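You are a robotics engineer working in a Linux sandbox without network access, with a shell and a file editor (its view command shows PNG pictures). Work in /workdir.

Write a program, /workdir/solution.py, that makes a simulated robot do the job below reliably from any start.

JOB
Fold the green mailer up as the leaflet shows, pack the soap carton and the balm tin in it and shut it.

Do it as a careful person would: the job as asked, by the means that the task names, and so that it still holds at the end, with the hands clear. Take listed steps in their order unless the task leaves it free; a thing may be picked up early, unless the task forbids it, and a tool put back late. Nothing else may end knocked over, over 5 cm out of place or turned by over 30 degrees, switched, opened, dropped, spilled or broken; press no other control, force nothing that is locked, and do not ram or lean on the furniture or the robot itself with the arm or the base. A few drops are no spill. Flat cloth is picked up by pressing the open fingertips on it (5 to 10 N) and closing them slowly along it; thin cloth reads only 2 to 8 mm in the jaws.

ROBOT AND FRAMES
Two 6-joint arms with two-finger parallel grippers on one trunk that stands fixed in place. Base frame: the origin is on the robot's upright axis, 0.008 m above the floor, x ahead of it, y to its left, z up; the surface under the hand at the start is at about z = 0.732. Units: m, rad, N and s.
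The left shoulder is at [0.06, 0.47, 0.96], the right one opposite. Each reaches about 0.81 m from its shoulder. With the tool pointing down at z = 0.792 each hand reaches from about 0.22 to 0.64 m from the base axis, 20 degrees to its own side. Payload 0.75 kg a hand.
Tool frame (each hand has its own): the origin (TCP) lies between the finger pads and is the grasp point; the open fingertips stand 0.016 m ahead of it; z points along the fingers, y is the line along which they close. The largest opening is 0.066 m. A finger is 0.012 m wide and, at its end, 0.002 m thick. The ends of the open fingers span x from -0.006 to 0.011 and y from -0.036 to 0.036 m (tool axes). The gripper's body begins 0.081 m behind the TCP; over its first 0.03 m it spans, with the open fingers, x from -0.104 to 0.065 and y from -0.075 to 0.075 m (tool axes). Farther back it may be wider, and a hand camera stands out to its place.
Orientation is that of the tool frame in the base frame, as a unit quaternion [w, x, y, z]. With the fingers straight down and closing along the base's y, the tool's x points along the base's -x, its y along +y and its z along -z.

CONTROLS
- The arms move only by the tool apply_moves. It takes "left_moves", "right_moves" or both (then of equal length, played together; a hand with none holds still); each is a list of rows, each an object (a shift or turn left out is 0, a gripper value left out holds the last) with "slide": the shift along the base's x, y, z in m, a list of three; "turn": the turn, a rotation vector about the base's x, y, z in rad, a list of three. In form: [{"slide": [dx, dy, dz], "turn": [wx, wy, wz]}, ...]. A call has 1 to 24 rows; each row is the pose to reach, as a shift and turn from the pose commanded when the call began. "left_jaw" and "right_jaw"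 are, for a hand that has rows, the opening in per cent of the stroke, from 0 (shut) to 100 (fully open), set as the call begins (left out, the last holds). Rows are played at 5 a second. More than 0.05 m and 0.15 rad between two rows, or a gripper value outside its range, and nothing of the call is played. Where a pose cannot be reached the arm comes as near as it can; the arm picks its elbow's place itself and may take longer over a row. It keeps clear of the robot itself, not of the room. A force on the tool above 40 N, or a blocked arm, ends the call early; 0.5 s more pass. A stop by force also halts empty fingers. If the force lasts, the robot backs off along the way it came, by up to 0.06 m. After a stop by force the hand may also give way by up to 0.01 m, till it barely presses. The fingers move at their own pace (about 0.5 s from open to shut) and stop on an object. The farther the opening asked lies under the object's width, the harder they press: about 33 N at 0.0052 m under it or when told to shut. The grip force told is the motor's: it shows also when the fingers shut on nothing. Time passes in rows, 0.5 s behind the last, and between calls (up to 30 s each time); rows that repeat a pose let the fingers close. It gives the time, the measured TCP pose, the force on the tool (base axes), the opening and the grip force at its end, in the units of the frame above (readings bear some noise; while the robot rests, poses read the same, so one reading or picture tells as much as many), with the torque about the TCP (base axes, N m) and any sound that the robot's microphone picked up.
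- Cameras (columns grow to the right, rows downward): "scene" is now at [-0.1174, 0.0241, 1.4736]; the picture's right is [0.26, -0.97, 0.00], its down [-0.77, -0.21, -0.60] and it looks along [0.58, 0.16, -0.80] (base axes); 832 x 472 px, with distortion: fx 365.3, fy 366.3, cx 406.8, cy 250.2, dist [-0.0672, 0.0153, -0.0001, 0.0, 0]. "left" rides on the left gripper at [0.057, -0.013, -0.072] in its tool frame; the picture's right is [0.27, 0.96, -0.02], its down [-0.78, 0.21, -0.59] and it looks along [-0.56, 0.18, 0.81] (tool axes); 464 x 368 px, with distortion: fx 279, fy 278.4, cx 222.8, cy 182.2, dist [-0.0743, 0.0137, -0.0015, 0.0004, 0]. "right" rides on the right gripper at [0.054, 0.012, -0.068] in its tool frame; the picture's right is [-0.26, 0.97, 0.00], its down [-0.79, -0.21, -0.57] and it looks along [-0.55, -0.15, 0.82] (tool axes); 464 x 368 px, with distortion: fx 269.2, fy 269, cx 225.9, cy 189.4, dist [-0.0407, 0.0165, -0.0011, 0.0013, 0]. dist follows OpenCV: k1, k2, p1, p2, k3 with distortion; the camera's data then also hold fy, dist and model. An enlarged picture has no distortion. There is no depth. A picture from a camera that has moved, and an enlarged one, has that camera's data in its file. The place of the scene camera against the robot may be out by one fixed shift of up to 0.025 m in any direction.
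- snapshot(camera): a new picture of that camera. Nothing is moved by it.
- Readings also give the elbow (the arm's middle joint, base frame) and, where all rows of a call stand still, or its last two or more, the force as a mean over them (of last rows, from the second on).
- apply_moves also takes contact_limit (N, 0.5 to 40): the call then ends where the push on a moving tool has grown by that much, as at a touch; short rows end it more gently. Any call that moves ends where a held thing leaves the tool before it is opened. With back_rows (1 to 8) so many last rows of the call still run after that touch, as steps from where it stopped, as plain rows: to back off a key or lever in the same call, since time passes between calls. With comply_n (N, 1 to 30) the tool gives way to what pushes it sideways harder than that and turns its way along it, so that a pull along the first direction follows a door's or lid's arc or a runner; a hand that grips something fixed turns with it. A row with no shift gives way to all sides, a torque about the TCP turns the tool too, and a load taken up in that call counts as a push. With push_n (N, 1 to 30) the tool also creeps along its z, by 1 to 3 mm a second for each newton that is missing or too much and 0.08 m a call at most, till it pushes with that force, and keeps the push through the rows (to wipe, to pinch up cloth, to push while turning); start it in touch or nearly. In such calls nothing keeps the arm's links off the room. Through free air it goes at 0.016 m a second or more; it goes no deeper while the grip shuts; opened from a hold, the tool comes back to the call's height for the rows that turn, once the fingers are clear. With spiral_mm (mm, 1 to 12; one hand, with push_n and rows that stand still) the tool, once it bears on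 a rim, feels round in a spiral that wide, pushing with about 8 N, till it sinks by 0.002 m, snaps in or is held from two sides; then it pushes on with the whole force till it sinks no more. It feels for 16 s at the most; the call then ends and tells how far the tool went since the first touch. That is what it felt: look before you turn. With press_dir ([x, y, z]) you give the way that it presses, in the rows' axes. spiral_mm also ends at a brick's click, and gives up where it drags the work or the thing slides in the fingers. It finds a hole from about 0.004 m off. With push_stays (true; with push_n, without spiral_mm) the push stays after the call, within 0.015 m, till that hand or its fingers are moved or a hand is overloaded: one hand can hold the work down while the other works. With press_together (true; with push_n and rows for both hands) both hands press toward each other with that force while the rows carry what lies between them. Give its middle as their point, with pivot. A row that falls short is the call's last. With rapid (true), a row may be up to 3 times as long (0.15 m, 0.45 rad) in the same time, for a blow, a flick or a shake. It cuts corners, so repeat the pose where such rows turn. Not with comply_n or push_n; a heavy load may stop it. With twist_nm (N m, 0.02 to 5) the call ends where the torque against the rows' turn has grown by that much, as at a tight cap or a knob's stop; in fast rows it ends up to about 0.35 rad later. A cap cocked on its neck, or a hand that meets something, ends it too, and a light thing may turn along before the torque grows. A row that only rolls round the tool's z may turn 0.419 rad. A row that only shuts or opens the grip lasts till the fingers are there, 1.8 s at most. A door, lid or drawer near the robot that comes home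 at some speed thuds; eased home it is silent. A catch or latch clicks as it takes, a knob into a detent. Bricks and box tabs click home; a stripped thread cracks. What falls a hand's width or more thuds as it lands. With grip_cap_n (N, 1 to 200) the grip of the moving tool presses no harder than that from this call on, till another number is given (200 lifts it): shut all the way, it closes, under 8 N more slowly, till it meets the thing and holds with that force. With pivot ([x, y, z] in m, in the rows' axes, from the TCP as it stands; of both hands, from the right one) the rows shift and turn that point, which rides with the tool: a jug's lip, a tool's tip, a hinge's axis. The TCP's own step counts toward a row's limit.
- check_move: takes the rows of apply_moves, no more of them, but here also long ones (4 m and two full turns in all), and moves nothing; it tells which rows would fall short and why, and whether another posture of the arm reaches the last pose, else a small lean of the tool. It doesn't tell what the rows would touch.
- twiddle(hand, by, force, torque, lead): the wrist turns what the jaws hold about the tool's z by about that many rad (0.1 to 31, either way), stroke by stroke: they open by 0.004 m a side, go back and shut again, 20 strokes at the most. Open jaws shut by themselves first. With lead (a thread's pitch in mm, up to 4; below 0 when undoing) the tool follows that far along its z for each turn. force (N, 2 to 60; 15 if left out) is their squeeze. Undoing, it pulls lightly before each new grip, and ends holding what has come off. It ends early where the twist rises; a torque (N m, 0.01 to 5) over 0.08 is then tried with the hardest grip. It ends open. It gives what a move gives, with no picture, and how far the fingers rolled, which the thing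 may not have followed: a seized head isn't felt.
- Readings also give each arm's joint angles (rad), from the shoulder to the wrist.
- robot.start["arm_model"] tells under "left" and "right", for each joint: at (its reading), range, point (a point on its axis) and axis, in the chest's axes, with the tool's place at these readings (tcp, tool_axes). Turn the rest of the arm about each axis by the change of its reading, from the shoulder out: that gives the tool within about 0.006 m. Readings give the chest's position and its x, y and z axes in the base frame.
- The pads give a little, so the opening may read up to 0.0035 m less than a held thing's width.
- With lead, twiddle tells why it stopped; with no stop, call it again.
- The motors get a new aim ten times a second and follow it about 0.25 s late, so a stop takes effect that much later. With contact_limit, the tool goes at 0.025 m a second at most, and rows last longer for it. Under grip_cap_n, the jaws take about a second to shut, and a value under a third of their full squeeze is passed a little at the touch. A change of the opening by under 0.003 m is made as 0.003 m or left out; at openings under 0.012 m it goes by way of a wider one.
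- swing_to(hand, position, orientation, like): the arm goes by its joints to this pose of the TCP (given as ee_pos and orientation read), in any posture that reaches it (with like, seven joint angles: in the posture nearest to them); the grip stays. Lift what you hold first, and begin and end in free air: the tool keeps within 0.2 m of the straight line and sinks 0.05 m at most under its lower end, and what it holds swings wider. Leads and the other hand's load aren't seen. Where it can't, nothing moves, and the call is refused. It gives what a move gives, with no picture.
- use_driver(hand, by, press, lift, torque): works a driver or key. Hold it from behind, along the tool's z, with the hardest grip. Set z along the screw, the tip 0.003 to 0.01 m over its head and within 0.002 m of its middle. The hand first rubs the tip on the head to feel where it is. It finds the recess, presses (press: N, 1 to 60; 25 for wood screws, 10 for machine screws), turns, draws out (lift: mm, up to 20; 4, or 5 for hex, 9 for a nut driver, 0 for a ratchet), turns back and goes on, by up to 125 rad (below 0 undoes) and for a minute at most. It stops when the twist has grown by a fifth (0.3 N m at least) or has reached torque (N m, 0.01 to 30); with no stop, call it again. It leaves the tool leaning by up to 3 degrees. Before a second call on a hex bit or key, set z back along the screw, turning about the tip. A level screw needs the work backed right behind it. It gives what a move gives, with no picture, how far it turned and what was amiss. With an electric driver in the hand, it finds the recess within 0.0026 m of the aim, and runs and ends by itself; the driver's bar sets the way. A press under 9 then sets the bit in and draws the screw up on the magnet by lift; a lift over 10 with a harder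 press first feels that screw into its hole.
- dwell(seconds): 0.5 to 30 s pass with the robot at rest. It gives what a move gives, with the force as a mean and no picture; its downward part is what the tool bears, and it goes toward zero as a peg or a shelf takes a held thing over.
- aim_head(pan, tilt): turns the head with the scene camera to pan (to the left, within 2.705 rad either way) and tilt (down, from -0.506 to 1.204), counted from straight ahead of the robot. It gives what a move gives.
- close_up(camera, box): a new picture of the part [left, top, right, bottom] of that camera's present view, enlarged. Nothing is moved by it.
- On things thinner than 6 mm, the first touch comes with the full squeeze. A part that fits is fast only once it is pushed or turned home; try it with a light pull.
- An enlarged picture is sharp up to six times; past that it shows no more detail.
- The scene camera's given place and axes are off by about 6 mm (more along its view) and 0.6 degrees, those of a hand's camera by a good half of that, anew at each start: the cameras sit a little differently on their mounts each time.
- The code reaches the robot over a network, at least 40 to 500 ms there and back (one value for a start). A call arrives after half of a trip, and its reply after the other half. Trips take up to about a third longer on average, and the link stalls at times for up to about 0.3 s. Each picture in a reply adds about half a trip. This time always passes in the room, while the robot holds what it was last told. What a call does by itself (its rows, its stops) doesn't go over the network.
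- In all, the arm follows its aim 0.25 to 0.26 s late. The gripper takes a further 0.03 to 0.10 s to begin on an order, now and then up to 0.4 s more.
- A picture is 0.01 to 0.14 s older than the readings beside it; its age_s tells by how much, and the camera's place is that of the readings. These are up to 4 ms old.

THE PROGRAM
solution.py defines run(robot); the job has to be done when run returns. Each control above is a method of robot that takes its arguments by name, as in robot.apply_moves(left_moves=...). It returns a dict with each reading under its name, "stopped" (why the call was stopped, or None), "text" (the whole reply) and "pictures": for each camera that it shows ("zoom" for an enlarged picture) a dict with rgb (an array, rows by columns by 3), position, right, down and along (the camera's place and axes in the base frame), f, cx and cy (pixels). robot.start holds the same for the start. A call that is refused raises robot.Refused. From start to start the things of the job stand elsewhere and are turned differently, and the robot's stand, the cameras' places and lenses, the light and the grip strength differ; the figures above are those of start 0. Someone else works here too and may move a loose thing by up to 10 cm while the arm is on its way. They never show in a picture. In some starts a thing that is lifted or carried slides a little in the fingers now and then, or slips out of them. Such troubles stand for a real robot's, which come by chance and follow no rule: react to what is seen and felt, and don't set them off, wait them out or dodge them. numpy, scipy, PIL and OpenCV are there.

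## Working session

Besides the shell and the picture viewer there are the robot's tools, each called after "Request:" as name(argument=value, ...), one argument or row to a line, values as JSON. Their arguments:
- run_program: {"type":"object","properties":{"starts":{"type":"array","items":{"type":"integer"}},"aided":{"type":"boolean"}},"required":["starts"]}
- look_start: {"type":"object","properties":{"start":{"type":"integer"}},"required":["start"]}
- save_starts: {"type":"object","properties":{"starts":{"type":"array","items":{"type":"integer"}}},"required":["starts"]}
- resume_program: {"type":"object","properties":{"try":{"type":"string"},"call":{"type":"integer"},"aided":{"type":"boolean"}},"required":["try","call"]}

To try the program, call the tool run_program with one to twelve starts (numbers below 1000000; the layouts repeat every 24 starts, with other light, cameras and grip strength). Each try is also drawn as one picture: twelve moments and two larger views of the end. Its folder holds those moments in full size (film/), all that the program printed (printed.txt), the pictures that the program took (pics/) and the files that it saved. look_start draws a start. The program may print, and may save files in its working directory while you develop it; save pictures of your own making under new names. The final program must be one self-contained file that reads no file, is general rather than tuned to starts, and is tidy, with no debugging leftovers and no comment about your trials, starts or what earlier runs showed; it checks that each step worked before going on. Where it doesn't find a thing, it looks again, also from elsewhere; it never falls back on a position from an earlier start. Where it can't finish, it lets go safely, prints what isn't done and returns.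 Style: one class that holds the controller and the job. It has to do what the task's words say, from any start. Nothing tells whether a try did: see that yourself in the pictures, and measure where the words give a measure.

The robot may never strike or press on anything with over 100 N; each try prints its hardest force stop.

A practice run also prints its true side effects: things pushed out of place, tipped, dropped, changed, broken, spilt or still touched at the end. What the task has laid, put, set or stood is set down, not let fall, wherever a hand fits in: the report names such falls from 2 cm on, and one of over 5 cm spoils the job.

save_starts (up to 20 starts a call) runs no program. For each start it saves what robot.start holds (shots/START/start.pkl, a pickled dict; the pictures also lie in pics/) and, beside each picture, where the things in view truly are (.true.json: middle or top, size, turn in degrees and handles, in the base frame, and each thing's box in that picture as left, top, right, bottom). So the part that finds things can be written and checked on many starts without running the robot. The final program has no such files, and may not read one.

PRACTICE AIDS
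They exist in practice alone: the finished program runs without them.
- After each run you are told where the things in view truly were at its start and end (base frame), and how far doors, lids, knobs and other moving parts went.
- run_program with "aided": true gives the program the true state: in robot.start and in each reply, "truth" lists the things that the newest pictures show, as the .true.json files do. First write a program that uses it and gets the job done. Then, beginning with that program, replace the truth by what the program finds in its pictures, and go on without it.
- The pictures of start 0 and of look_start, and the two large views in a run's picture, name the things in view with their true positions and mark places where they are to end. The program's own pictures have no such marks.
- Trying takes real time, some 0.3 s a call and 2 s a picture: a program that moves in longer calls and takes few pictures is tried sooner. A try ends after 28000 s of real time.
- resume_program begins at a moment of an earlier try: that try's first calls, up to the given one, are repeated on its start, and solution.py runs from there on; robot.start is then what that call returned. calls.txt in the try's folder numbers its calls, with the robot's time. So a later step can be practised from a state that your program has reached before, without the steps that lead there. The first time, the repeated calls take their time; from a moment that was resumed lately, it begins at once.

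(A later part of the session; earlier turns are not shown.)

```bash
cd /workdir && cat src/c_job.py
```

```text
    def turned(self, hand, point, axis, degrees, press=0):
        """The way on which the hand turns about an axis through a point of the mailer's frame."""
        p, R, _ = self.goal[hand]
        point, axis = self.world(point), self.box_axes() @ axis
        turns = [rot(axis * rad(angle)) for angle in np.linspace(0, degrees, int(abs(degrees) / 10) + 2)[1:]]
        return [(point + turn @ (p - point), turn @ R, -press * Z) for turn in turns]

    def span(self, hand, point):
        """The level way, in the mailer's axes, from the hand's shoulder to a point."""
        return (point - self.local(SHOULDER[hand])) * [1, 1, 0]

    def jaws(self, hand, width, squeeze=200):
        self.go(hand, *[self.goal[hand]] * 4, jaws=width, grip_cap_n=squeeze)

    def relax(self, hand):
        self.go(hand, (*self.true_pose(hand), 0 * Z), speed=40)

    def withdraw(self, hand, back, up=10):
        """Draws the fingers back along themselves, then lifts the hand."""
        shift = -back * self.goal[hand][1][:, 2] @ self.box_axes()
        self.go(hand, self.shifted(hand, 3 * Z), self.shifted(hand, shift), self.shifted(hand, shift + up * Z))

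    def park(self, hand):
        self.let_go(hand)
        self.swing(hand, (np.array([330., 110 - 370 * SIDE[hand], 980]), DOWNWARD, 0 * Z))

    # Holds

    def take(self, hand, name, grip, clear, width=50):
        """Shuts the fingers on a panel; grip() gives the pose, and the fingers are free so far back from it."""
        if self.holds.get(hand, [None])[0] == name:
            return
        self.let_go(hand)
        self.swing(hand, behind(grip(), clear + 35), jaws=width)
        self.look(hand)
        self.settle(hand, behind(grip(), clear))
        self.holds[hand] = name, clear, .7 * width
        self.go(hand, grip(), speed=60)
        self.jaws(hand, 0)
        require(self.opening(hand) > EMPTY, f'the fingers missed the {name}')
        require(self.lag(hand) < 10, f'the fingers are caught at the {name}')

    def let_go(self, hand):
        if hand in self.holds:
            _, clear, width = self.holds.pop(hand)
            if width:
                self.jaws(hand, width)
            self.withdraw(hand, clear + 35)

    def brace(self, hand, point, slope):
        """Holds the mailer down with shut fingertips."""
        self.let_go(hand)
        axes = toward(-SIDE[hand] * X, -Z, slope), -SIDE[hand] * Y
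        self.swing(hand, behind(self.at(point + 70 * Z, *axes), 40), jaws=0)
        self.settle(hand, self.at(point + 15 * Z, *axes))
        self.holds[hand] = 'brace', 35, 0
        self.go(hand, self.at(point, *axes), self.at(point, *axes, force=-12 * Z), speed=40)

    def drag(self, hand, point, shift):
        """Presses the fingertips on a point and slides what lies there, then takes the hand away."""
        def pose(point, press=0):
            span = self.span(hand, point)
            lean = np.interp(np.linalg.norm(span), (450, 650), (0, 30))
            return self.at(point, toward(-Z, unit(span), lean), np.cross(Z, span), force=-press * Z)
        self.swing(hand, pose(point + 70 * Z), jaws=12)
        self.settle(hand, pose(point + 10 * Z), speed=80)
        self.go(hand, pose(point, 8), speed=30)
        self.go(hand, pose(point + shift / 2, 8), pose(point + shift, 8), speed=60)
        self.withdraw(hand, 0, 60)
        self.park(hand)

    def carry(self, x, y, turn):
        """Slides the held mailer over the table."""
        held = {hand: (self.local(self.goal[hand][0]), self.box_axes().T @ self.goal[hand][1]) for hand in self.holds}
        ways = {hand: [] for hand in held}
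        for self.state[POSE] in np.linspace(self.state[POSE], [x, y, self.state[2], turn], 6):
            for hand, (p, R) in held.items():
                ways[hand].append((self.world(p), self.box_axes() @ R, 0 * Z))
        self.move(ways, speed=60)
        require(min(map(self.opening, held)) > EMPTY, 'the mailer slipped from the fingers')

    def tipped(self, side, degrees):
        """The way on which the hand on the other side raises this side of the mailer."""
        return self.turned(OTHER[side], -93 * SIDE[side] * X, -SIDE[side] * Y, degrees, 5 * (degrees < 0))

    def take_wall(self, hand, wall, x=40, slope=50, least=80):
        """Grips the front or back wall by its rim, from the hand's own side, and stands it upright."""
        s, out = SIDE[hand], OUTWARD[wall]

        def grip():
            up = toward(out, Z, max(self.fold(wall), least))
            return self.at(FOOT[wall] + s * x * X + 39 * up, toward(-s * X, -up, slope), s * np.cross(X, up))
        self.take(hand, wall + ' wall', grip, 45, 50 if wall == 'front' else 60)
        self.expect({wall: max(self.fold(wall), least)})
        self.bend(hand, wall, 90, 2)

    def take_lid(self, hand, name='lid', x=68, y=202, slope=13, clear=70):
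        """Grips the lid or one of its wings at a point of the flat blank, from the hand's own side."""
        def grip():
            point, axes = self.panel(name, [SIDE[hand] * x, y, 0])
            return self.at(point, toward(-SIDE[hand] * axes[:, 0], -axes[:, 1], slope), SIDE[hand] * axes[:, 2])
        self.take(hand, name, grip, clear, 44)

    def bend(self, hand, name, angle, press=0):
        """Turns the hand about a panel's crease till the panel is folded to an angle."""
        _, point, axis, _ = PANELS[name]
        point, axes = self.panel(name, point)
        self.go(hand, *self.turned(hand, point, axes @ axis, angle - self.fold(name), press), speed=70)
        self.expect({name: angle})

    def crease_wall(self, hand, wall, angle):
        """Holds the gripped wall so far past upright that it springs back to upright."""
        self.bend(hand, wall, angle, 2)
        self.robot.dwell(seconds=20)
        self.bend(hand, wall, 90, 2)
        require(self.opening(hand) > EMPTY, f'the {wall} wall slipped from the fingers')

    # Flaps that lie flat

    def flap_pose(self, crease, out, tilt, height=0, press=0, gap=STROKE, closing=1):
        """The pose with one fingertip on a point and the other farther out, tipped over by tilt."""
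        return self.at(crease + (3 + height) * Z, toward(-Z, out, tilt), closing * out, -closing * gap / 2, -press * Z)

    def lift_flap(self, name, crease, out, width, angle, closing=1):
        """Lifts a flat flap: one finger presses on its crease, the other on its edge, and the hand tips over."""
        def pose(*args, **kwargs):
            return self.flap_pose(crease + place * out, out, *args, closing=closing, **kwargs)
        hand, place = 'left', -3
        self.let_go(hand)
        self.swing(hand, pose(0, 90), jaws=STROKE)
        for _ in range(8):
            self.look(hand)
            rest = self.fold(name)
            if rest > angle:
                return
            place = max(-3, width * np.cos(rad(rest)) + 4 - STROKE)
            self.settle(hand, pose(-2, 70), pose(-2, 10), speed=80)
            self.go(hand, pose(-2), pose(-2, press=9), speed=30)
            crease = crease + np.clip(self.true_pose(hand)[0] - self.goal[hand][0], -3, 3) * Z
            gap = width * np.cos(rad(rest)) - place
            self.go(hand, *[pose(-2, press=9, gap=gap)] * 3, jaws=max(gap - 20, .56 * width), grip_cap_n=7)
            gap = self.opening(hand)
            try:
                self.go(hand, *[pose(tilt, press=9, gap=gap) for tilt in np.linspace(10, 47, 4)], speed=45)
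                self.robot.dwell(seconds=5)
            finally:
                self.expect({name: rest + 15}, 15)
                self.go(hand, pose(47, 2, gap=gap))
                self.go(hand, *[pose(47, 8, gap=gap)] * 4, jaws=min(STROKE, gap + 20))
                self.go(hand, pose(37, 40), pose(0, 70), jaws=STROKE)
        raise RuntimeError(f'the {name} flap would not come up')

    def seize_flap(self, name, crease, out, width):
        """Lifts a flap and shuts the fingers on it, which stands it upright."""
        hand, pose = 'left', partial(self.flap_pose, crease - 3 * out, out, 0)
        self.lift_flap(name, crease, out, width, 45)
        self.settle(hand, pose(70), pose(10), speed=80)
        self.holds[hand] = name, 40, 50
        self.go(hand, pose(), pose(press=10), speed=30)
        for gap in (54, 42, 32, 22, 12, 0):
            self.go(hand, *[pose(press=10, gap=gap)] * 3, jaws=gap, grip_cap_n=8)
        require(EMPTY < self.opening(hand) < 10, f'the fingers did not get the {name} flap')
        self.jaws(hand, 0)
        self.expect({name: 90})

    # The steps of the job

    def calibrate(self):
        """Finds the mailer, and learns from views of it how far cameras and arms are out."""
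        self.seek_mailer(176)
        for hand in SIDE:
            self.fit_fingers(hand, self.robot.start['pictures'][hand])
            self.look(hand, 40)
        for hand in SIDE:
            span = self.span(hand, 60 * Y)
            out = unit(span)
            point = 60 * Y - span + out * np.clip(span @ out - 90, 300, 525)
            for height, turn, lean in ((160, 0, 0), (140, 35, 25), (140, -35, -25)):
                across = np.cross(Z, rot(Z * rad(turn)) @ out)
                self.swing(hand, self.at(point + height * Z, toward(toward(-Z, out, 10), across, lean), across), jaws=STROKE)
                self.look(hand, 40)
            self.park(hand)

    def fetch(self):
        """Drags the mailer till its far end is in reach; dragged off its middle, it turns too."""
        def way(point):
            return self.local([*NEAR[:2], self.state[2]] + rot(Z * rad(NEAR[2])) @ point) - point
        middle = 50 * Y + 3 * Z
        for _ in range(4):
            if np.linalg.norm(self.span('left', 260 * Y)) < 565:
                return
            lever = np.clip(rad(NEAR[2] - self.state[3]) * 150 ** 2 / np.linalg.norm(way(middle)), -95, 95)
            point = middle + lever * np.cross(unit(way(middle)), Z)
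            self.drag('left', point, way(point))
            self.state[3] = (self.state[3] + NEAR[2]) / 2
            self.seek_mailer(48)
        raise RuntimeError('the mailer is still out of reach')

    def lift_back(self):
        """Swings the lid over by its tuck, which brings the back wall up far enough to be gripped."""
        self.seize_flap('tuck', 229.5 * Y, Y, 56.5)
        self.carry(*NEAR)
        self.look()
        self.brace('right', np.array([108, -5, 3.]), 42)
        self.go('left', *[self.at(FOOT['back'] + 172 * toward(Y, Z, angle), toward(-Z, Y, max(0, angle - 40) * .3), Y)
                          for angle in [*range(5, 121, 5), 120, 120, *range(115, 54, -5)]], speed=100)
        self.let_go('right')
        self.carry(395, 235, -95)
        self.let_go('left')
        self.expect({'back': 48, 'lid': 8, 'tuck': 30})
        self.look()
        require(self.fold('back') > 30, 'the back wall did not come up')

    def fold_front(self):
        self.brace('right', np.array([150, 0, 3.]), 55)
        self.lift_flap('front', np.array([-25, -56.5, 0]), -Y, 63.5, 48, -1)
        self.take_wall('left', 'front', 25, 90, 68)
        self.let_go('right')
        self.crease_wall('left', 'front', 142)

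    def fold_back(self):
        self.take_wall('left', 'front')
        self.carry(358, 225, -112)
        self.take_wall('right', 'back', 115, 55, 52)
        self.park('left')
        self.carry(378, 228, -110)
        self.crease_wall('right', 'back', 138)
        self.carry(*WORKPLACE['left'])
        self.let_go('right')
        self.expect({'front': 86, 'back': 86})
        self.look()
        require(self.fold('back') > 70, 'the back wall does not stay up')

    def sweep(self, hand, name, hinge, lever, slope, skew=0):
        """Sweeps an ear or a wing round with shut fingertips, so far past square that it springs back to square."""
        side = SIDE[hand] * X

        def pose(angle, radius):
            point, axes = self.panel(PANELS[name][0], PANELS[name][1] + hinge * Y)
            point += radius * toward(side, axes[:, 2], angle) + 4 * toward(side, axes[:, 2], angle - 90)
            ahead = toward(-side, Y, np.interp(angle, (30, 100), (0, skew)))
            return self.at(point, toward(ahead, -Z, slope), np.cross(Z, ahead))
        self.let_go(hand)
        self.swing(hand, behind(pose(-32, 45), 70), jaws=0)
        self.look()
        self.settle(hand, behind(pose(-32, 45), 35))
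        self.expect({name: 80}, 30)
        arc = [pose(angle, np.interp(angle, (0, 45, 90, 153), (40, lever, lever, 40))) for angle in np.linspace(0, 153, 11)]
        self.go(hand, pose(-32, 45), *arc, speed=50)
        self.robot.dwell(seconds=8)
        self.go(hand, *arc[:3:-1], pose(35, 80), behind(pose(35, 90), 50), speed=70)
        self.look()
        require(self.fold(name) > 62, f'the {name} does not stay folded')

    def hold_for(self, hand):
        """The other hand holds the mailer by its front wall, well within this one's reach."""
        self.take_wall(OTHER[hand], 'front')
        if np.abs(self.state[[0, 1, 3]] - WORKPLACE[hand]) @ [1, 1, 3] > 25:
            self.park(hand)
            self.go(OTHER[hand], *self.tipped(hand, 10), speed=50)
            self.carry(*WORKPLACE[hand])
            self.go(OTHER[hand], *self.tipped(hand, -10), speed=50)

    def fold_ear(self, hand, wall):
        self.hold_for(hand)
        self.sweep(hand, f'{hand} {wall} ear', 88 * OUTWARD[wall][1], 43, 51, 38 if wall == 'back' else -5)

    def side_pose(self, hand, out, up, slope=90, gap=0, press=0):
        """The pose for work on a side wall, with the upper or inner fingertip so far out and up; it leans away from the lid."""
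        pointing = toward(toward(-SIDE[hand] * X, -Z, slope), Y, np.interp(slope, (55, 90), (0, 22)))
        return self.at(np.array([SIDE[hand] * out, 0, up]), pointing, np.cross(Y, pointing), SIDE[hand] * gap / 2, -press * Z)

    def take_side(self, hand):
        self.take(hand, 'side wall', lambda: self.side_pose(hand, 90, 36), 50, 40)

    def lift_side(self, hand):
        """The other hand tips the mailer, so that this one gets under the side flap and creases it."""
        pose = partial(self.side_pose, hand, slope=32)
        self.let_go(hand)
        self.swing(hand, pose(255, 90), jaws=0)
        self.go(OTHER[hand], *self.tipped(hand, 24), speed=50)
        self.settle(hand, pose(235, 62), pose(152, 56), speed=80)
        down = self.tipped(hand, -24)
        self.move({OTHER[hand]: down, hand: [pose(out, 54) for out in np.linspace(142, 120, len(down))]}, speed=50)
        self.go(hand, pose(99, 56), speed=50)
        self.robot.dwell(seconds=10)
        self.go(hand, pose(160, 54), pose(255, 90))
        self.expect({hand + ' outer': 48}, 15)
        self.look()
        require(self.fold(hand + ' outer') > 25, f'the {hand} side flap did not come up')

    def roll_side(self, hand):
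        """Stands a side wall up, rolls its inner half over the ears and locks it."""
        pose = partial(self.side_pose, hand)
        self.let_go(hand)
        self.swing(hand, pose(235, 85, 32), jaws=0)
        self.look(hand)
        self.settle(hand, pose(170, 58, 32), pose(150, 66, 32), speed=60)
        self.go(hand, pose(138, 80, 36, 52), pose(120, 82, 42, 52), jaws=52, speed=60)
        self.holds[hand] = 'side wall', 70, 30
        way = (95, 84, 48), (63, 90, 54), (48, 70, 70), (50, 52, 90), (57, 32, 90)
        self.go(hand, *[pose(*step, 52) for step in way], speed=45)
        self.expect({hand + ' outer': 52, hand + ' top': 50, hand + ' inner': 58}, 15)
        self.clicks = 0
        for gap, height in ((52, 20), (42, 14), (28, 14), (15, 14)):
            self.go(hand, *[pose(90, height)] * 3, jaws=gap, grip_cap_n=200)
        self.lock_side(hand)

    def lock_side(self, hand):
        """Strokes down the doubled wall with a light pinch till its tabs click into their slots."""
        pose, thinnest = partial(self.side_pose, hand, 90), STROKE
        for squeeze in (8, 13, 6, 15, 10):
            self.go(hand, *[pose(15)] * 3, pose(28), jaws=15, speed=30, grip_cap_n=200)
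            self.jaws(hand, 0, squeeze)
            self.go(hand, pose(20, press=8), pose(10, press=5 + 1.3 * squeeze), speed=20)
            self.relax(hand)
            thinnest = min(thinnest, self.opening(hand))
            if self.clicks > 1:
                break
        require(self.clicks or thinnest < LOCKED_THICKNESS, f'the tabs of the {hand} side did not click home')
        self.expect({f'{hand} {part}': angle for part, angle in LOCKED.items()}, 0)
        self.expect({'front': 89, 'back': 89}, 0)

    def open_lid(self, hand):
        """Creases the lid backward, out of the hands' way."""
        if self.fold('lid') > -15:
            self.take_lid(hand)
            self.bend(hand, 'lid', -48)
            self.robot.dwell(seconds=10)
            self.bend(hand, 'lid', -28)

    def fold_right_side(self):
        def ear():
            return self.at(self.panel('left back ear', [-113, 95, 0])[0], toward(-Z, Y, self.fold('back') - 65), X)
        if self.fold('right outer') <= 25:
            self.hold_for('right')
            self.lift_side('right')
        self.park('right')
        self.take_wall('left', 'front')
        self.carry(335, 115, -88)
        self.take('left', 'back ear', ear, 40, 40)
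        self.bend('left', 'back', 88, 6)
        self.open_lid('right')
        self.roll_side('right')

    def fold_left_side(self):
        self.park('left')
        self.take_side('right')
        self.look()
        self.carry(395, 115, -100)
        if self.fold('left outer') <= 25:
            self.lift_side('left')
        self.roll_side('left')
```

```bash
cd /workdir && cat src/d_job.py; cat src/z_dev.py; cat jobs/a1.py; cat rs lg
```

```text
    def clear_tray(self):
        """Turns the open box to where the right hand reaches into it."""
        self.take_side('left')
        self.park('right')
        self.carry(350, 100, -47)
        self.park('left')

    def spot(self, name, view, middle, reach):
        """How surely a view shows an item about a point at its height, where its top is, and its turns."""
        pic, (eye, axes) = view[0], view[1](self.state)
        y, x = np.mgrid[-reach:reach + 1, -reach:reach + 1]
        score, (u, v), turns = match_label(sample(smooth(pic), project(pic, (middle + np.dstack([x, y, 0 * x]) - eye) @ axes)), name)
        return score, middle + [u - reach, v - reach, 0], turns

    def find_item(self, name):
        """Looks for an item with the scene camera, and failing that with the hand's from several places."""
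        middle = np.array([430, -120, self.state[2] + 27])
        score, top, turns = self.spot(name, self.close_up(middle + [*product((-220, 220), (-340, 340), [0])], 0), middle, 360)
        for place in sorted(product((200, 330, 460), (-360, -220, -80), middle[2:]), key=lambda place: np.linalg.norm(place - top)):
            if score < .45:
                self.swing('right', (place + 200 * Z, DOWNWARD, 0 * Z), jaws=STROKE)
                score, top, turns = self.spot(name, self.picture('right'), place + 100 * X, 170)
        require(score >= .45, f'the {name} is not to be seen')
        return top, turns

    def item_pose(self, point, ahead):
        return self.at(point + 3 * ahead, toward(-Z, ahead, 24), np.cross(ahead, Z))

    def item_grip(self, top, turns):
        """The grip on an item that best keeps the joints from their ends and the hand off the box and the trunk."""
        def merit(pose):
            hull, q = HULL_POINTS @ pose[1].T + pose[0], self.posture('right', *pose[:2])
            trunk = np.maximum(hull[:, 0] - DECK[0], hull[:, 2] - DECK[1]).min()
            return min(40, 150 * slack(q), trunk, 10 + self.room('right', [pose])[0]) - 2 * np.abs(q - self.joints['right']).max()
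        return max((self.item_pose(self.local(top - 16 * Z), toward(X, Y, turn - self.state[3])) for turn in turns), key=merit)

    def inspect(self, name, top, grip):
        """Looks at an item with the hand's camera, from behind a grip on it."""
        self.swing('right', (grip[0] + grip[1] @ [20, 0, -95], *grip[1:]), jaws=STROKE)
        score, top, turns = self.spot(name, self.picture('right'), top, 130)
        require(score > .4, f'the {name} is not where it should be')
        return top, turns

    def is_packed(self, top):
        return (np.abs(self.local(top)[:2]) < [75, 45]).all()

    def pack(self, name):
        hand = 'right'
        self.look()
        top, turns = self.find_item(name)
        for _ in range(5):
            if self.is_packed(top):
                return self.park(hand)
            grip = self.item_grip(top, turns)
            if slack(self.posture(hand, *grip[:2])) < 0:
                self.drag(hand, self.local(top), -50 * unit(self.span(hand, self.local(top))))
                top, turns = self.find_item(name)
                continue
            aim, (top, turns) = top, self.inspect(name, top, grip)
            if np.linalg.norm(top - aim) < 15:
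                self.put_in(name, self.item_grip(top, turns))
                top, turns = self.inspect(name, self.world(BERTH[name] + 22 * Z), self.item_pose(BERTH[name] + 5 * Z, Y))
        raise RuntimeError(f'the {name} is not in the box')

    def put_in(self, name, grip):
        hand = 'right'
        self.settle(hand, behind(grip, 30), speed=80)
        self.holds[hand] = name, 55, STROKE
        self.go(hand, grip, speed=50)
        require(self.lag(hand) < 10, f'the fingers stand on the {name}')
        self.jaws(hand, 0)
        width = self.opening(hand)
        require(36 < width < 58, f'the fingers missed the {name}')
        try:
            self.go(hand, self.shifted(hand, 12 * Z), self.shifted(hand, 80 * Z), speed=70)
            require(self.opening(hand) > width - 8, f'the {name} did not come up')
            self.swing(hand, self.item_pose(BERTH[name] - 8 * Y + 90 * Z, Y))
            self.settle(hand, self.item_pose(BERTH[name] + 40 * Z, Y), speed=60)
            require(self.opening(hand) > width - 8, f'the {name} slipped from the fingers')
            self.go(hand, self.item_pose(BERTH[name] + 5 * Z, Y), speed=40)
            require(self.lag(hand) < 14, f'the {name} is caught on the box')
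        except RuntimeError:
            if self.opening(hand) > 15:
                self.withdraw(hand, 0, 70)
                self.swing(hand, behind(grip, 40))
                self.go(hand, grip, speed=40)
            raise
        self.holds[hand] = name, 55, width + 7
        self.let_go(hand)

    def tuck_grip(self, hand, x, along, angle=None):
        """The pose that holds the tuck from the hand's own side, as it is or folded to an angle."""
        folds, s = self.state.copy(), SIDE[hand]
        if angle is not None:
            folds[CREASE['tuck']] = angle
        point, axes = self.panel('tuck', [s * x, 229.5 + along, 0], folds)
        return self.at(point, -s * X, -s * axes[:, 2])

    def take_tuck(self, hand, x=62, along=42):
        self.take(hand, 'tuck', partial(self.tuck_grip, hand, x, along), 75, 28)

    def square_box(self):
        """Brings the box to where both hands reach its lid."""
        if np.abs(self.state[[0, 1, 3]] - CLOSING_PLACE) @ [1, 1, 3] > 55:
            self.park('right')
            self.take_side('left')
            self.carry(*CLOSING_PLACE)

    def fold_tuck(self):
        grip = partial(self.tuck_grip, 'right', 55, 36)
        self.square_box()
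        self.take_lid('left')
        self.bend('left', 'lid', -10)
        self.take_tuck('right', 55, 36)
        self.go('right', *map(grip, np.linspace(self.fold('tuck'), 145, 14)))
        self.robot.dwell(seconds=10)
        self.go('right', *map(grip, np.linspace(145, 85, 6)))
        self.expect({'tuck': 85, 'right wing': -10})
        require(self.opening('right') > EMPTY, 'the tuck slipped from the fingers')

    def fold_wing(self, hand):
        """Bends a wing square in the fingers, as a push would only turn the box, and sweeps it on from there."""
        name = hand + ' wing'
        self.square_box()
        self.take_tuck(OTHER[hand])
        if self.fold(name) < 25:
            self.take_lid(hand, name, 114, 180, 56, 34)
            self.bend(hand, name, 75)
            self.bend(hand, name, 42)
        self.sweep(hand, name, 178, 50, 22)

    def shut(self):
        """Cups the lid's edge, pinches the tuck in so that it passes the front wall, and presses the lid home."""
        def pose(lid, below, tilt, gap=STROKE, off=1.5, press=0):
            pointing = toward(-Z, Y, tilt)
            point = LID_HINGE + (109.9 - below) * toward(Z, -Y, lid) + off * toward(Y, Z, lid)
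            return self.at(point, pointing, np.cross(X, pointing), gap / 2, -press * Z)
        hand = 'left'
        if self.fold('lid') < 0:
            self.take_tuck(hand)
            self.park('right')
            self.bend(hand, 'lid', 35)
            self.robot.dwell(seconds=10)
            self.bend(hand, 'lid', 15)
        self.let_go(hand)
        self.withdraw(hand, 0, 60)
        self.look()
        lid = min(self.fold('lid'), 46)
        tilt = np.interp(lid, (10, 46), (-25, -2))
        self.swing(hand, behind(pose(lid, 14, tilt, off=8), 60), jaws=STROKE)
        self.settle(hand, behind(pose(lid, 14, tilt, off=8), 25))
        self.go(hand, pose(lid, 14, tilt, off=6), speed=40)
        for angle, below, tilt in ((18, 22, -22), (32, 32, -14), (46, 42, -2)):
            if angle >= lid:
                self.settle(hand, pose(angle, below, tilt), speed=40)
        for gap, tilt in ((58, 2), (50, 6)):
            self.go(hand, *[pose(47, 42, tilt, gap)] * 2, jaws=gap)
        self.settle(hand, pose(57, 42, 14, 50), speed=40)
        self.go(hand, pose(70, 42, 22, 50), speed=40)
        self.go(hand, pose(73, 42, 10), pose(75, 42, 0), jaws=STROKE)
        self.go(hand, pose(82, 42, -5), pose(90, 42, -10), pose(90, 42, -10, press=12), speed=40)
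        self.robot.dwell(seconds=15)
        self.go(hand, pose(90, 42, -10, off=10), pose(90, 42, -10, off=80))
        self.check_lid(hand)

    def check_lid(self, hand):
        """Looks at the box from its side, where a lid that has sprung up stands out."""
        self.swing(hand, self.at(np.array([-170, -25, 155.]), toward(X, -Z, 68), Y))
        self.expect({'lid': 80}, 20)
        self.expect({'tuck': 88, 'left wing': 90, 'right wing': 90}, 1)
        self.doubt[POSE] = 10, 10, 0, 2
        self.scan_mailer(self.picture(hand))
        self.doubt[:] = 0
        self.park(hand)
        require(self.fold('lid') > 84, 'the lid does not stay shut')

    def recover(self):
        """Frees the hands, takes them out of the way and finds the mailer anew."""
        for hand in SIDE:
            self.relax(hand)
            self.holds.setdefault(hand, ('nothing', 10, 0))
        for hand in reversed(list(self.holds)):
            self.let_go(hand)
        for hand in SIDE:
            self.park(hand)
        try:
            self.look()
        except RuntimeError:
            self.seek_mailer(64)

    def attempt(self, step, *args):
        """Does a step, beginning it afresh when something goes wrong; tells whether it got done."""
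        for tries_left in range(4, -1, -1):
            try:
                if tries_left < 4:
                    self.recover()
                if tries_left:
                    step(*args)
                    return True
            except (RuntimeError, self.robot.Refused) as trouble:
                print('Trouble:', trouble)
        return False

    def steps(self):
        return [('find the mailer', self.calibrate),
                ('draw the mailer near', self.fetch),
                ('lift the back wall', self.lift_back),
                ('stand the front wall up', self.fold_front),
                ('stand the back wall up', self.fold_back),
                *[(f'fold the {hand} {wall} ear', self.fold_ear, hand, wall) for hand in SIDE for wall in ('back', 'front')],
                ('lock the right side', self.fold_right_side),
                ('lock the left side', self.fold_left_side),
                ('turn the box for packing', self.clear_tray),
                *[(f'pack the {name}', self.pack, name) for name in BERTH],
                ('fold the tuck', self.fold_tuck),
                *[(f'fold the {hand} wing', self.fold_wing, hand) for hand in SIDE],
                ('shut the lid', self.shut)]

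    def work(self):
        steps = self.steps()
        while steps and self.attempt(*steps[0][1:]):
            del steps[0]
        print('Not done: ' + ', '.join(step[0] for step in steps) if steps else 'The mailer is folded, packed and shut.')


import pickle, base64, zlib, traceback
SHORT = {'left': 'L', 'right': 'R', 'front': 'f', 'back': 'b', 'wall': '', 'ear': 'E', 'outer': 'o', 'inner': 'i', 'top': 't', 'lid': 'lid', 'wing': 'W', 'tuck': 'tuck', 'flap': ''}
short = lambda n: ''.join(SHORT[w] for w in n.replace('lid wing', 'wing').split())
KEEP = 'state cov goal command joints drift trim'.split()


class Spy:
    def __init__(s, robot):
        s.r = robot; s.n = 0; s.T = {}; s.now = {}; s.start = robot.start; s.Refused = robot.Refused; s.note(robot.start)

    def note(s, r):
        if r.get('truth'): s.now = {}
        for t in r.get('truth', []):
            s.T[t['name']] = t
            if 'now' in t and 'mailer' in t['name']: s.now[short(t['name'][13:])] = t['now']

    def __getattr__(s, name):
        def f(**k):
            try: r = getattr(s.r, name)(**k)
            except s.Refused as e: s.say('!refused', name, k.get('hand'), str(e)[:150]); raise
            s.n += 1; s.note(r)
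            if name != 'apply_moves' and 'heard' in r.get('text', ''): s.say('!heard in', name, re.findall('heard.*', r['text']))
            if r.get('stopped'): s.say('#stop', name, r['stopped'][:260])
            return r
        return f


class Dev(MailerPacker):
    clicks = 0

    def __init__(s, robot):
        spy = Spy(robot); s.log = open('log.txt', 'w'); s.rec = []; spy.say = s.P; s.robot = spy
        if SAVED:
            s.__dict__.update(pickle.loads(zlib.decompress(base64.b64decode(SAVED)))); s.robot = spy; spy.n = s.calls
        else:
            super().__init__(spy)

    def P(s, *a): s.log.write(' '.join(map(str, (s.robot.n, *a))) + '\n'); s.log.flush()

    def mark(s, name):
        s.calls = s.robot.n; d = {k: v for k, v in s.__dict__.items() if k not in ('robot', 'log', 'rec')}
        d['scene'] = dict(s.scene, rgb=s.scene['rgb'] * 0); d['reading'] = dict(s.reading, pictures={}, truth=[], arm_model=0)
        open(f'mark_{name}.txt', 'w').write(base64.b64encode(zlib.compress(pickle.dumps(d))).decode()); s.P('=====', name)

    def truth(s):
        m = s.robot.T.get('green mailer')
        if not m: return ''
        return 'M%d,%d,%d,t%d ' % (m['centre'][0] * 1000, m['centre'][1] * 1000, m['yaw'], m['tilt']) + ' '.join(f'{k}={v:.0f}' for k, v in sorted(s.robot.now.items()) if abs(v) >= 3 and not (k[0] in 'LR' and k[1] != 'W' and s.fold({'L': 'left', 'R': 'right'}[k[0]] + ' inner') > 98))

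    def move(s, ways, **k):
        try: super().move(ways, **k)
        finally:
            f = lambda v: ','.join('%d' % round(x) for x in v); t = ''
            for h in ways:
                p, R = s.true_pose(h); c, C, _ = s.goal[h]; a = s.local(p + R @ FINGERTIP)
                t += f"{h[0]} {f(a)} e{f(a - s.local(c + C @ FINGERTIP))} F{f(s.reading[h + '_contact_force'] @ s.box_axes())} w{s.opening(h):.1f} g{s.reading[h + '_grasp_force']:.0f} "
            extra = ['!' + l[:170] for l in s.reading['text'].split('\n') if 'held thing left' not in l and any(w in l for w in ('sound', 'stopped', 'short', 'heard', 'click', 'reach'))]
            who = [f.name for f in traceback.extract_stack()[::-1] if f.name not in ('move', 'go', 'settle')][0]
            s.P(who, t + s.truth(), *extra)
            if s.tight[0] < .03: s.P('!tight', who, s.tight[1], round(s.tight[0], 2))
            s.tight = 9, ''

    def update(s, *a):
        s.fits = super().update(*a); return s.fits

    def fit_mailer(s, view, reaches):
        tips = lambda: np.array([s.local(p + R @ FINGERTIP) for p, R in map(s.true_pose, SIDE)])
        t0 = tips(); ok = super().fit_mailer(view, reaches); frames = panel_frames(s.state[POSE], s.state[FOLDS]); pic, place, parts = view
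        eye, axes = place(s.state); im = pic['rgb'][..., ::-1].copy()
        for uv in rim_in_view(pic, frames, eye, axes)[1]: cv2.circle(im, tuple(np.int32(uv + .5)), 1, (0, 0, 255), -1)
        for uv in find_edges(pic, frames, eye, axes, 3)[1]: cv2.circle(im, tuple(np.int32(uv + .5)), 1, (255, 0, 0), -1)
        cv2.imwrite(f'fit_{s.robot.n:03d}.jpg', im)
        head = ('fit' if ok else '!NOFIT') + f' {s.fits.sum()}/{len(s.fits)}'
        if len(parts) > 6: s.P('hand' + head, (tips() - t0)[int(parts[0] > 30)].round(1)); return ok
        s.rec.append(dict(n=s.robot.n, pic=dict(pic, rgb=cv2.imencode('.jpg', pic['rgb'])[1]), eye=eye, axes=axes, after=s.state.copy(), now=dict(s.robot.now), before=getattr(s, 'pre', None)))
        m = s.robot.T.get('green mailer'); off = ''
        if m: off = 'off %.0f,%.0f,%.0f,%.0f t%d' % (*(np.r_[np.array(m['centre']) * 1000 - 1.5 * Z, m['yaw']] - s.state[POSE]), m['tilt'])
        now = s.robot.now
        s.P(head, '%.0f,%.0f,%.0f,%.0f' % tuple(s.state[POSE]), off,
            ' '.join(f'{short(n)}={s.fold(n):.0f}' + (f'(#{now[short(n)]:.0f})' if abs(now.get(short(n), s.fold(n)) - s.fold(n)) > 6 else '') for n in CREASE if max(abs(s.fold(n)), abs(now.get(short(n), 0))) >= 4 and (CREASE[n] in s.loose or s.fold(n) == 0)))
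        return ok

    def scan_mailer(s, view):
        s.pre = s.state.copy(), s.doubt.copy(); super().scan_mailer(view)
        if len(view[2]) > 6:
            pic = view[0]; im = pic['rgb'][..., ::-1].copy()
            for uv in rim_in_view(pic, panel_frames(s.state[POSE], s.state[FOLDS]), *view[1](s.state))[1]: cv2.circle(im, tuple(np.int32(uv + .5)), 1, (0, 0, 255), -1)
            cv2.imwrite(f'side_{s.robot.n:03d}.jpg', im); s.P('side', s.state[POSE].round(), 'lid', s.fold('lid'), s.truth())

    def lock_side(s, hand):
        s.mark('pinch_' + hand); super().lock_side(hand)

    def peek(s):
        s.close_up(np.array([s.world(np.array(p)) for p in ((-170, -80, 0), (170, -80, 0), (-170, 80, 150), (170, 80, 150))]), 5)

    def attempt(s, step, *a):
        ok = super().attempt(step, *a)
        if ok: s.mark('_'.join([step.__name__, *a]).replace(' ', '_'))
        return ok

    def steps(s):
        L = super().steps(); names = ['_'.join([t[1].__name__, *t[2:]]).replace(' ', '_') for t in L]
        if FROM.startswith('pinch_'):
            h = FROM[6:]; return [('lock', s.lock_side, h)] + L[names.index(f'fold_{h}_side') + 1:]
        return L[names.index(FROM) + 1 if FROM else 0:]

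    def order(s, hand, p, R, force):
        r = super().order(hand, p, R, force); q = s.joints[hand]
        m = np.minimum(q - JOINT_LOW, JOINT_HIGH - q)
        if m.min() < s.tight[0]: s.tight = m.min(), f'{hand[0]}q{m.argmin()}'
        return r

    tight = 9, ''

    def spot(s, name, view, middle, reach):
        score, top, turns = r = super().spot(name, view, middle, reach); t, m = s.robot.T.get(name), s.robot.T.get('green mailer')
        s.P('spot', name[:4], reach, '%.2f' % score, top[:2].round(), turns[0], 'local', s.local(top)[:2].round(), *([] if not t else ['true', (np.array(t['centre']) * 1000).round(), t['yaw'], t['tilt']]))
        return r


_match = match_label
def match_label(rgb, name):
    global NTOP; NTOP += 1
    if NTOP < 14: cv2.imwrite(f'top_{NTOP:02d}_{name[:4]}.jpg', np.uint8(rgb[..., ::-1]))
    return _match(rgb, name)
NTOP = 0


def run(robot):
    np.set_printoptions(precision=2, suppress=True, linewidth=200)
    d = Dev(robot); globals()['print'] = lambda *a: d.P('!', *a)
    try: job(d)
    except RuntimeError as e: d.P('!ERR', e)
    except Exception: d.P('!', traceback.format_exc()[-700:])
    finally: pickle.dump(d.rec, open('rec.pkl', 'wb'))
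def job(d): d.work()
#!/bin/bash
cd /workdir; n=$(ls runs | tail -1 | cut -c1-3); for d in runs/${1:-$n}_*; do echo "## $d $(grep '=====' $d/log.txt | tail -1)"; grep -E '!|#stop' $d/log.txt | grep -v -E 'left the tool|tight.* 0.0[12]$' | sed -E 's/^([0-9]+) ([a-z_]*)[^!]*!/\1 \2 !/' | cut -c1-150 | head -${2:-14}; done
#!/bin/bash
# lg RUN_startN from to [width]
awk -v a=$2 -v b=$3 '$1>=a && $1<=b' /workdir/runs/${1/_/_start}/log.txt | cut -c1-${4:-170}
```

```bash
cd /workdir && ./lg 097_36 20 150 150 | grep -v '^[0-9]* \(swing\|hand\)' | head -90
```

```text
21 fit 262/267 359,233,734,-102 off -1,2,0,1 t0 
24 fit 251/256 360,233,736,-102 off -2,2,-2,1 t0 
27 fit 199/205 361,232,735,-102 off -3,3,-1,1 t0 
29 ===== calibrate
31 drag l -94,59,14 e1,0,1 F1,3,5 w11.6 g0 M358,235,-101,t0 
32 drag l -95,56,4 e-1,-2,1 F-1,-2,22 w11.6 g0 M358,235,-101,t0 
33 drag l -100,-40,3 e-1,3,0 F2,9,-2 w11.6 g0 M309,244,-93,t0 
34 withdraw l -99,-41,62 e0,2,-1 F0,-1,-8 w11.6 g0 M309,243,-93,t0 
36 fit 220/221 311,242,735,-93 off -2,1,-0,0 t0 
37 fit 219/228 311,242,735,-93 off -2,1,-0,0 t0 
39 drag l -94,64,14 e0,0,1 F1,2,4 w11.6 g0 M309,243,-93,t0 
40 drag l -95,60,3 e-1,-4,0 F-1,0,21 w11.6 g0 M309,243,-93,t0 
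41 drag l -99,29,3 e0,1,0 F2,11,-1 w11.9 g0 M293,244,-89,t0 
42 withdraw l -97,27,62 e1,-1,-1 F1,0,-8 w11.6 g0 M293,244,-89,t0 
44 fit 215/215 295,243,735,-89 off -2,1,-0,0 t0 
45 fit 210/218 295,242,735,-89 off -2,2,-0,0 t0 
45 ===== fetch
47 fit 211/218 295,242,735,-89 off -2,2,-0,0 t0 
49 lift_flap l 0,261,11 e0,1,-1 F2,3,4 w66.0 g0 M293,244,-89,t0 
50 lift_flap l -1,259,2 e-1,-1,0 F1,4,16 w66.0 g0 M293,244,-89,t0 
51 lift_flap l -1,257,2 e-1,0,0 F2,6,8 w61.1 g6 M293,244,-89,t0 
52 lift_flap l -1,246,20 e-1,-2,-6 F2,3,7 w38.0 g0 M297,243,-89,t0 
54 lift_flap l 1,249,26 e1,2,-1 F-2,-1,-7 w38.6 g0 M297,243,-89,t0 
55 lift_flap l 2,252,35 e2,5,1 F8,10,-11 w65.7 g0 M297,243,-89,t0 
56 lift_flap l -2,260,73 e-2,1,-1 F-8,-16,1 w65.7 g0 M297,243,-89,t0 
57 fit 214/223 298,240,735,-89 off -1,3,-0,-0 t0 
59 lift_flap l -1,259,11 e-1,0,-1 F1,3,4 w65.7 g0 M297,243,-89,t0 
60 lift_flap l -1,258,2 e-1,-2,0 F-6,-15,16 w66.0 g1 M297,243,-89,t0 
61 lift_flap l -1,257,2 e-1,0,0 F4,11,7 w62.0 g6 M298,243,-89,t0 
62 lift_flap l -2,247,20 e-2,-1,-6 F1,2,6 w38.6 g0 M303,242,-88,t0 
64 lift_flap l 1,250,27 e1,3,-1 F-2,-1,-8 w38.9 g0 M303,242,-88,t0 
65 lift_flap l 1,251,33 e1,3,-1 F4,5,-10 w66.0 g0 M303,242,-88,t0 
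66 lift_flap l -1,259,73 e-1,0,0 F-8,-17,2 w66.0 g0 M303,242,-88,t0 
67 fit 216/223 305,239,735,-89 off -2,3,-0,1 t0 
69 lift_flap l 1,260,13 e1,0,1 F1,3,5 w66.0 g0 M303,242,-88,t0 
70 lift_flap l 0,260,2 e0,0,0 F5,12,18 w66.0 g0 M303,242,-88,t0 
71 lift_flap l 0,257,2 e0,0,0 F-4,-9,6 w59.7 g6 M303,242,-88,t0 
72 lift_flap l -1,246,20 e-1,-1,-5 F1,0,9 w39.6 g0 M307,241,-88,t0 
74 lift_flap l 1,248,23 e1,2,-4 F0,0,-8 w40.6 g0 M307,241,-88,t0 
75 lift_flap l 0,252,32 e0,5,-1 F7,8,-10 w66.0 g0 M307,241,-88,t0 
76 lift_flap l -1,260,72 e-1,0,-1 F-8,-17,1 w66.0 g0 M307,241,-88,t0 
77 fit 222/227 308,238,735,-88 off -1,3,-0,0 t0 
79 lift_flap l 0,258,11 e0,-1,-1 F-1,-5,4 w66.0 g0 M307,241,-88,t0 
80 lift_flap l 0,260,2 e0,1,0 F8,15,14 w66.0 g0 M307,241,-88,t0 
81 lift_flap l 0,257,2 e0,0,0 F4,9,6 w59.4 g6 M307,241,-88,t0 
82 lift_flap l -1,244,20 e-1,-3,-5 F2,3,6 w38.3 g0 M308,241,-88,t0 
84 lift_flap l 1,247,27 e1,0,-1 F0,0,-8 w38.6 g0 M308,241,-88,t0 
85 lift_flap l 1,249,34 e1,3,1 F5,7,-10 w65.7 g0 M308,241,-88,t0 
86 lift_flap l -2,261,74 e-2,1,0 F-9,-19,1 w65.7 g0 M308,241,-88,t0 
87 fit 220/227 309,238,735,-88 off -1,3,-0,0 t0 
89 lift_flap l 0,259,15 e0,0,3 F2,4,5 w65.7 g0 M308,241,-88,t0 
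90 lift_flap l -1,260,2 e-1,0,0 F6,13,18 w66.0 g1 M308,241,-88,t0 
91 lift_flap l -1,256,2 e-1,0,0 F6,14,8 w59.7 g6 M308,241,-88,t0 
92 lift_flap l -1,246,20 e-1,-1,-6 F1,2,8 w38.3 g0 M311,241,-88,t0 tuck=4
94 lift_flap l 1,248,23 e1,1,-4 F-1,-1,-8 w38.9 g0 M311,241,-88,t0 tuck=4
95 lift_flap l 0,252,31 e0,5,-2 F7,10,-11 w66.0 g0 M311,241,-88,t0 tuck=4
96 lift_flap l -1,261,71 e-1,1,-2 F-10,-19,1 w66.0 g0 M311,241,-88,t0 tuck=4
97 fit 220/227 312,238,735,-88 off -1,3,-0,-0 t0 tuck=4
99 lift_flap l -1,261,12 e-1,2,-1 F2,3,4 w66.0 g0 M311,241,-88,t0 tuck=4
100 lift_flap l -2,260,2 e-2,1,0 F0,0,15 w66.0 g0 M311,241,-88,t0 tuck=4
101 lift_flap l -2,257,3 e-2,0,0 F6,15,8 w59.1 g6 M311,241,-88,t0 tuck=4
102 lift_flap l -1,245,20 e-1,-1,-5 F2,4,5 w38.6 g0 M312,241,-87,t0 tuck=8
104 lift_flap l 0,247,25 e0,1,-2 F-1,0,-8 w38.9 g0 M312,241,-87,t0 tuck=8
105 lift_flap l 1,250,33 e1,4,0 F6,8,-10 w66.0 g0 M312,241,-87,t0 tuck=8
106 lift_flap l 0,259,73 e0,0,-1 F-10,-20,1 w66.0 g0 M312,241,-87,t0 tuck=8
107 fit 218/226 313,238,735,-88 off -1,3,-0,1 t0 tuck=9
109 lift_flap l 1,259,12 e1,-1,0 F1,2,3 w66.0 g0 M312,241,-87,t0 tuck=8
110 lift_flap l 0,259,2 e0,0,0 F4,8,15 w66.0 g0 M312,241,-87,t0 tuck=8
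111 lift_flap l 0,256,2 e0,0,0 F4,11,7 w59.4 g6 M312,241,-87,t0 tuck=8
112 lift_flap l -1,249,26 e-1,2,1 F2,2,11 w53.1 g6 M309,239,-87,t0 tuck=54
114 lift_flap l 0,249,27 e0,3,0 F2,1,-6 w41.9 g0 M308,240,-87,t0 tuck=29
115 lift_flap l 0,250,33 e0,3,0 F7,8,-10 w65.7 g0 M308,240,-87,t0 tuck=29
116 lift_flap l -2,261,72 e-2,1,-1 F-9,-19,1 w65.7 g0 M308,240,-87,t0 tuck=29
117 fit 213/223 309,237,735,-88 off -1,3,-0,1 t0 tuck=31
119 lift_flap l -1,258,10 e-1,-2,-2 F-2,-7,5 w65.7 g0 M308,240,-87,t0 tuck=29
120 lift_flap l 0,261,2 e0,1,0 F-4,-9,15 w65.3 g0 M308,240,-87,t0 tuck=29
121 lift_flap l 0,252,2 e0,0,0 F4,11,7 w49.2 g3 M308,240,-87,t0 tuck=29
122 lift_flap l -1,245,22 e-1,2,1 F1,2,14 w43.9 g7 M306,239,-87,t0 tuck=79
124 lift_flap l 3,247,26 e3,4,3 F-1,-2,0 w35.0 g4 M311,241,-88,t0 tuck=86
125 lift_flap l 2,247,30 e2,4,1 F7,10,-11 w65.3 g0 M306,241,-88,t0 tuck=46
126 lift_flap l 0,260,74 e0,1,1 F-9,-19,0 w65.3 g0 M306,241,-88,t0 tuck=46
126 ! Trouble: the tuck flap would not come up
127 relax l 0,261,73 e0,1,-1 F9,19,-2 w65.3 g0 M306,241,-88,t0 tuck=46
128 relax r 497,-6,234 e0,-1,0 F-6,7,0 w66.0 g0 M306,241,-88,t0 tuck=46
129 withdraw r 499,-6,289 e1,-1,0 F-1,1,-6 w66.0 g0 M306,241,-88,t0 tuck=46
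130 withdraw l -1,260,124 e-1,0,-5 F1,1,-7 w65.3 g0 M306,241,-88,t0 tuck=46
133 fit 217/226 307,238,735,-88 off -1,3,-0,0 t0 tuck=45
135 fit 217/226 307,238,735,-88 off -1,3,-0,0 t0 tuck=44
137 seize_flap l 0,259,12 e0,0,-1 F2,2,4 w65.3 g0 M306,241,-88,t0 tuck=46
138 seize_flap l -1,260,3 e-1,0,0 F-5,-11,18 w65.3 g0 M306,241,-88,t0 tuck=46
```

```bash
cd /workdir && grep -n 'lock_side' runs/097_start49/log.txt | cut -c1-200 | head -40; grep '#stop' runs/097_start49/log.txt | cut -c1-300
```

```text
256:279 lock_side r 92,-2,21 e2,-2,-7 F-2,1,-8 w14.6 g0 M327,112,-91,t0 LbE=91 LfE=98 Lo=8 RbE=90 RfE=90 Ri=103 Ro=90 Rt=76 b=88
257:279 lock_side r 92,-2,21 e2,-2,-7 F-2,1,-8 w14.6 g0 M327,112,-91,t0 LbE=91 LfE=98 Lo=8 RbE=90 RfE=90 Ri=103 Ro=90 Rt=76 b=88
259:281 lock_side r 92,-3,5 e2,-3,-5 F-1,1,17 w9.5 g7 M328,110,-90,t0 LbE=90 LfE=98 Lo=8 RbE=90 RfE=90 Ri=99 Ro=90 Rt=81 b=88 f=88 !heard: click, click
285:307 lock_side l -87,-1,27 e3,-1,-1 F8,9,-13 w15.7 g4 M387,114,-97,t3 LbE=90 LfE=90 Li=99 Lo=89 Lt=73 b=88 f=88
287:309 lock_side l -89,-3,6 e1,-3,-4 F2,0,13 w15.0 g6 M386,114,-96,t0 LbE=90 LfE=90 Li=104 Lo=90 Lt=71 b=88 f=88
289:311 lock_side l -89,3,30 e1,3,2 F1,1,-8 w14.7 g0 M387,114,-97,t0 LbE=90 LfE=90 Li=102 Lo=90 Lt=72 b=88 f=88
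292:315 lock_side l -92,2,19 e0,0,0 F-4,-3,0 w8.7 g12 M388,115,-97,t1 LbE=90 LfE=90 Li=98 Lo=90 Lt=83 b=89 f=89
323:344 lock_side l -91,1,27 e-1,1,-1 F5,6,-9 w14.6 g0 M396,114,-100,t0 LbE=90 LfE=90 Li=97 Lo=90 Lt=83 f=89
325:346 lock_side l -91,-2,6 e-1,-2,-4 F4,3,14 w9.2 g6 M395,114,-100,t0 LbE=90 LfE=90 Li=97 Lo=90 Lt=83 f=89
327:348 lock_side l -90,2,28 e0,2,0 F-1,0,-9 w15.0 g0 M396,114,-100,t0 LbE=90 LfE=90 Li=96 Lo=90 Lt=83 f=89
329:350 lock_side l -91,0,8 e-1,0,-2 F4,5,19 w8.8 g13 M397,113,-100,t0 LbE=90 LfE=90 Li=94 Lo=90 Lt=86 f=90
331:352 lock_side l -90,2,29 e0,2,1 F0,2,-10 w14.7 g0 M399,112,-101,t0 LbE=90 LfE=90 Li=94 Lo=90 Lt=86 f=90
333:354 lock_side l -90,3,14 e0,3,4 F1,0,19 w9.4 g13 M400,112,-101,t0 LbE=90 LfE=90 Li=94 Lo=90 Lt=86 f=90
335:356 lock_side l -90,3,29 e0,3,1 F4,7,-9 w14.8 g0 M401,112,-101,t0 LbE=90 LfE=90 Li=93 Lo=90 Lt=86 f=90
337:358 lock_side l -90,0,11 e0,0,1 F-1,-1,24 w9.2 g16 M400,111,-101,t0 LbE=90 LfE=90 Li=92 Lo=90 Lt=88 f=90
339:360 lock_side l -89,3,30 e1,3,2 F2,4,-8 w14.6 g0 M400,112,-101,t0 LbE=90 LfE=90 Li=92 Lo=90 Lt=87 f=90
341:362 lock_side l -90,-1,6 e0,-1,-4 F6,6,13 w9.0 g9 M400,112,-101,t0 LbE=90 LfE=90 Li=92 Lo=90 Lt=88 f=89
66 #stop apply_moves stopped in row 2 (left hand): the held thing left the tool; the commanded pose is now the measured one
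79 #stop apply_moves stopped in row 2 (left hand): the held thing left the tool; the commanded pose is now the measured one
276 #stop apply_moves stopped in row 6 (right hand): the held thing left the tool; the commanded pose is now the measured one
313 #stop apply_moves stopped in row 6 (left hand): the force on the tool passed its limit at 40 N (the readings are from after the stop); the commanded pose is now the measured one
```

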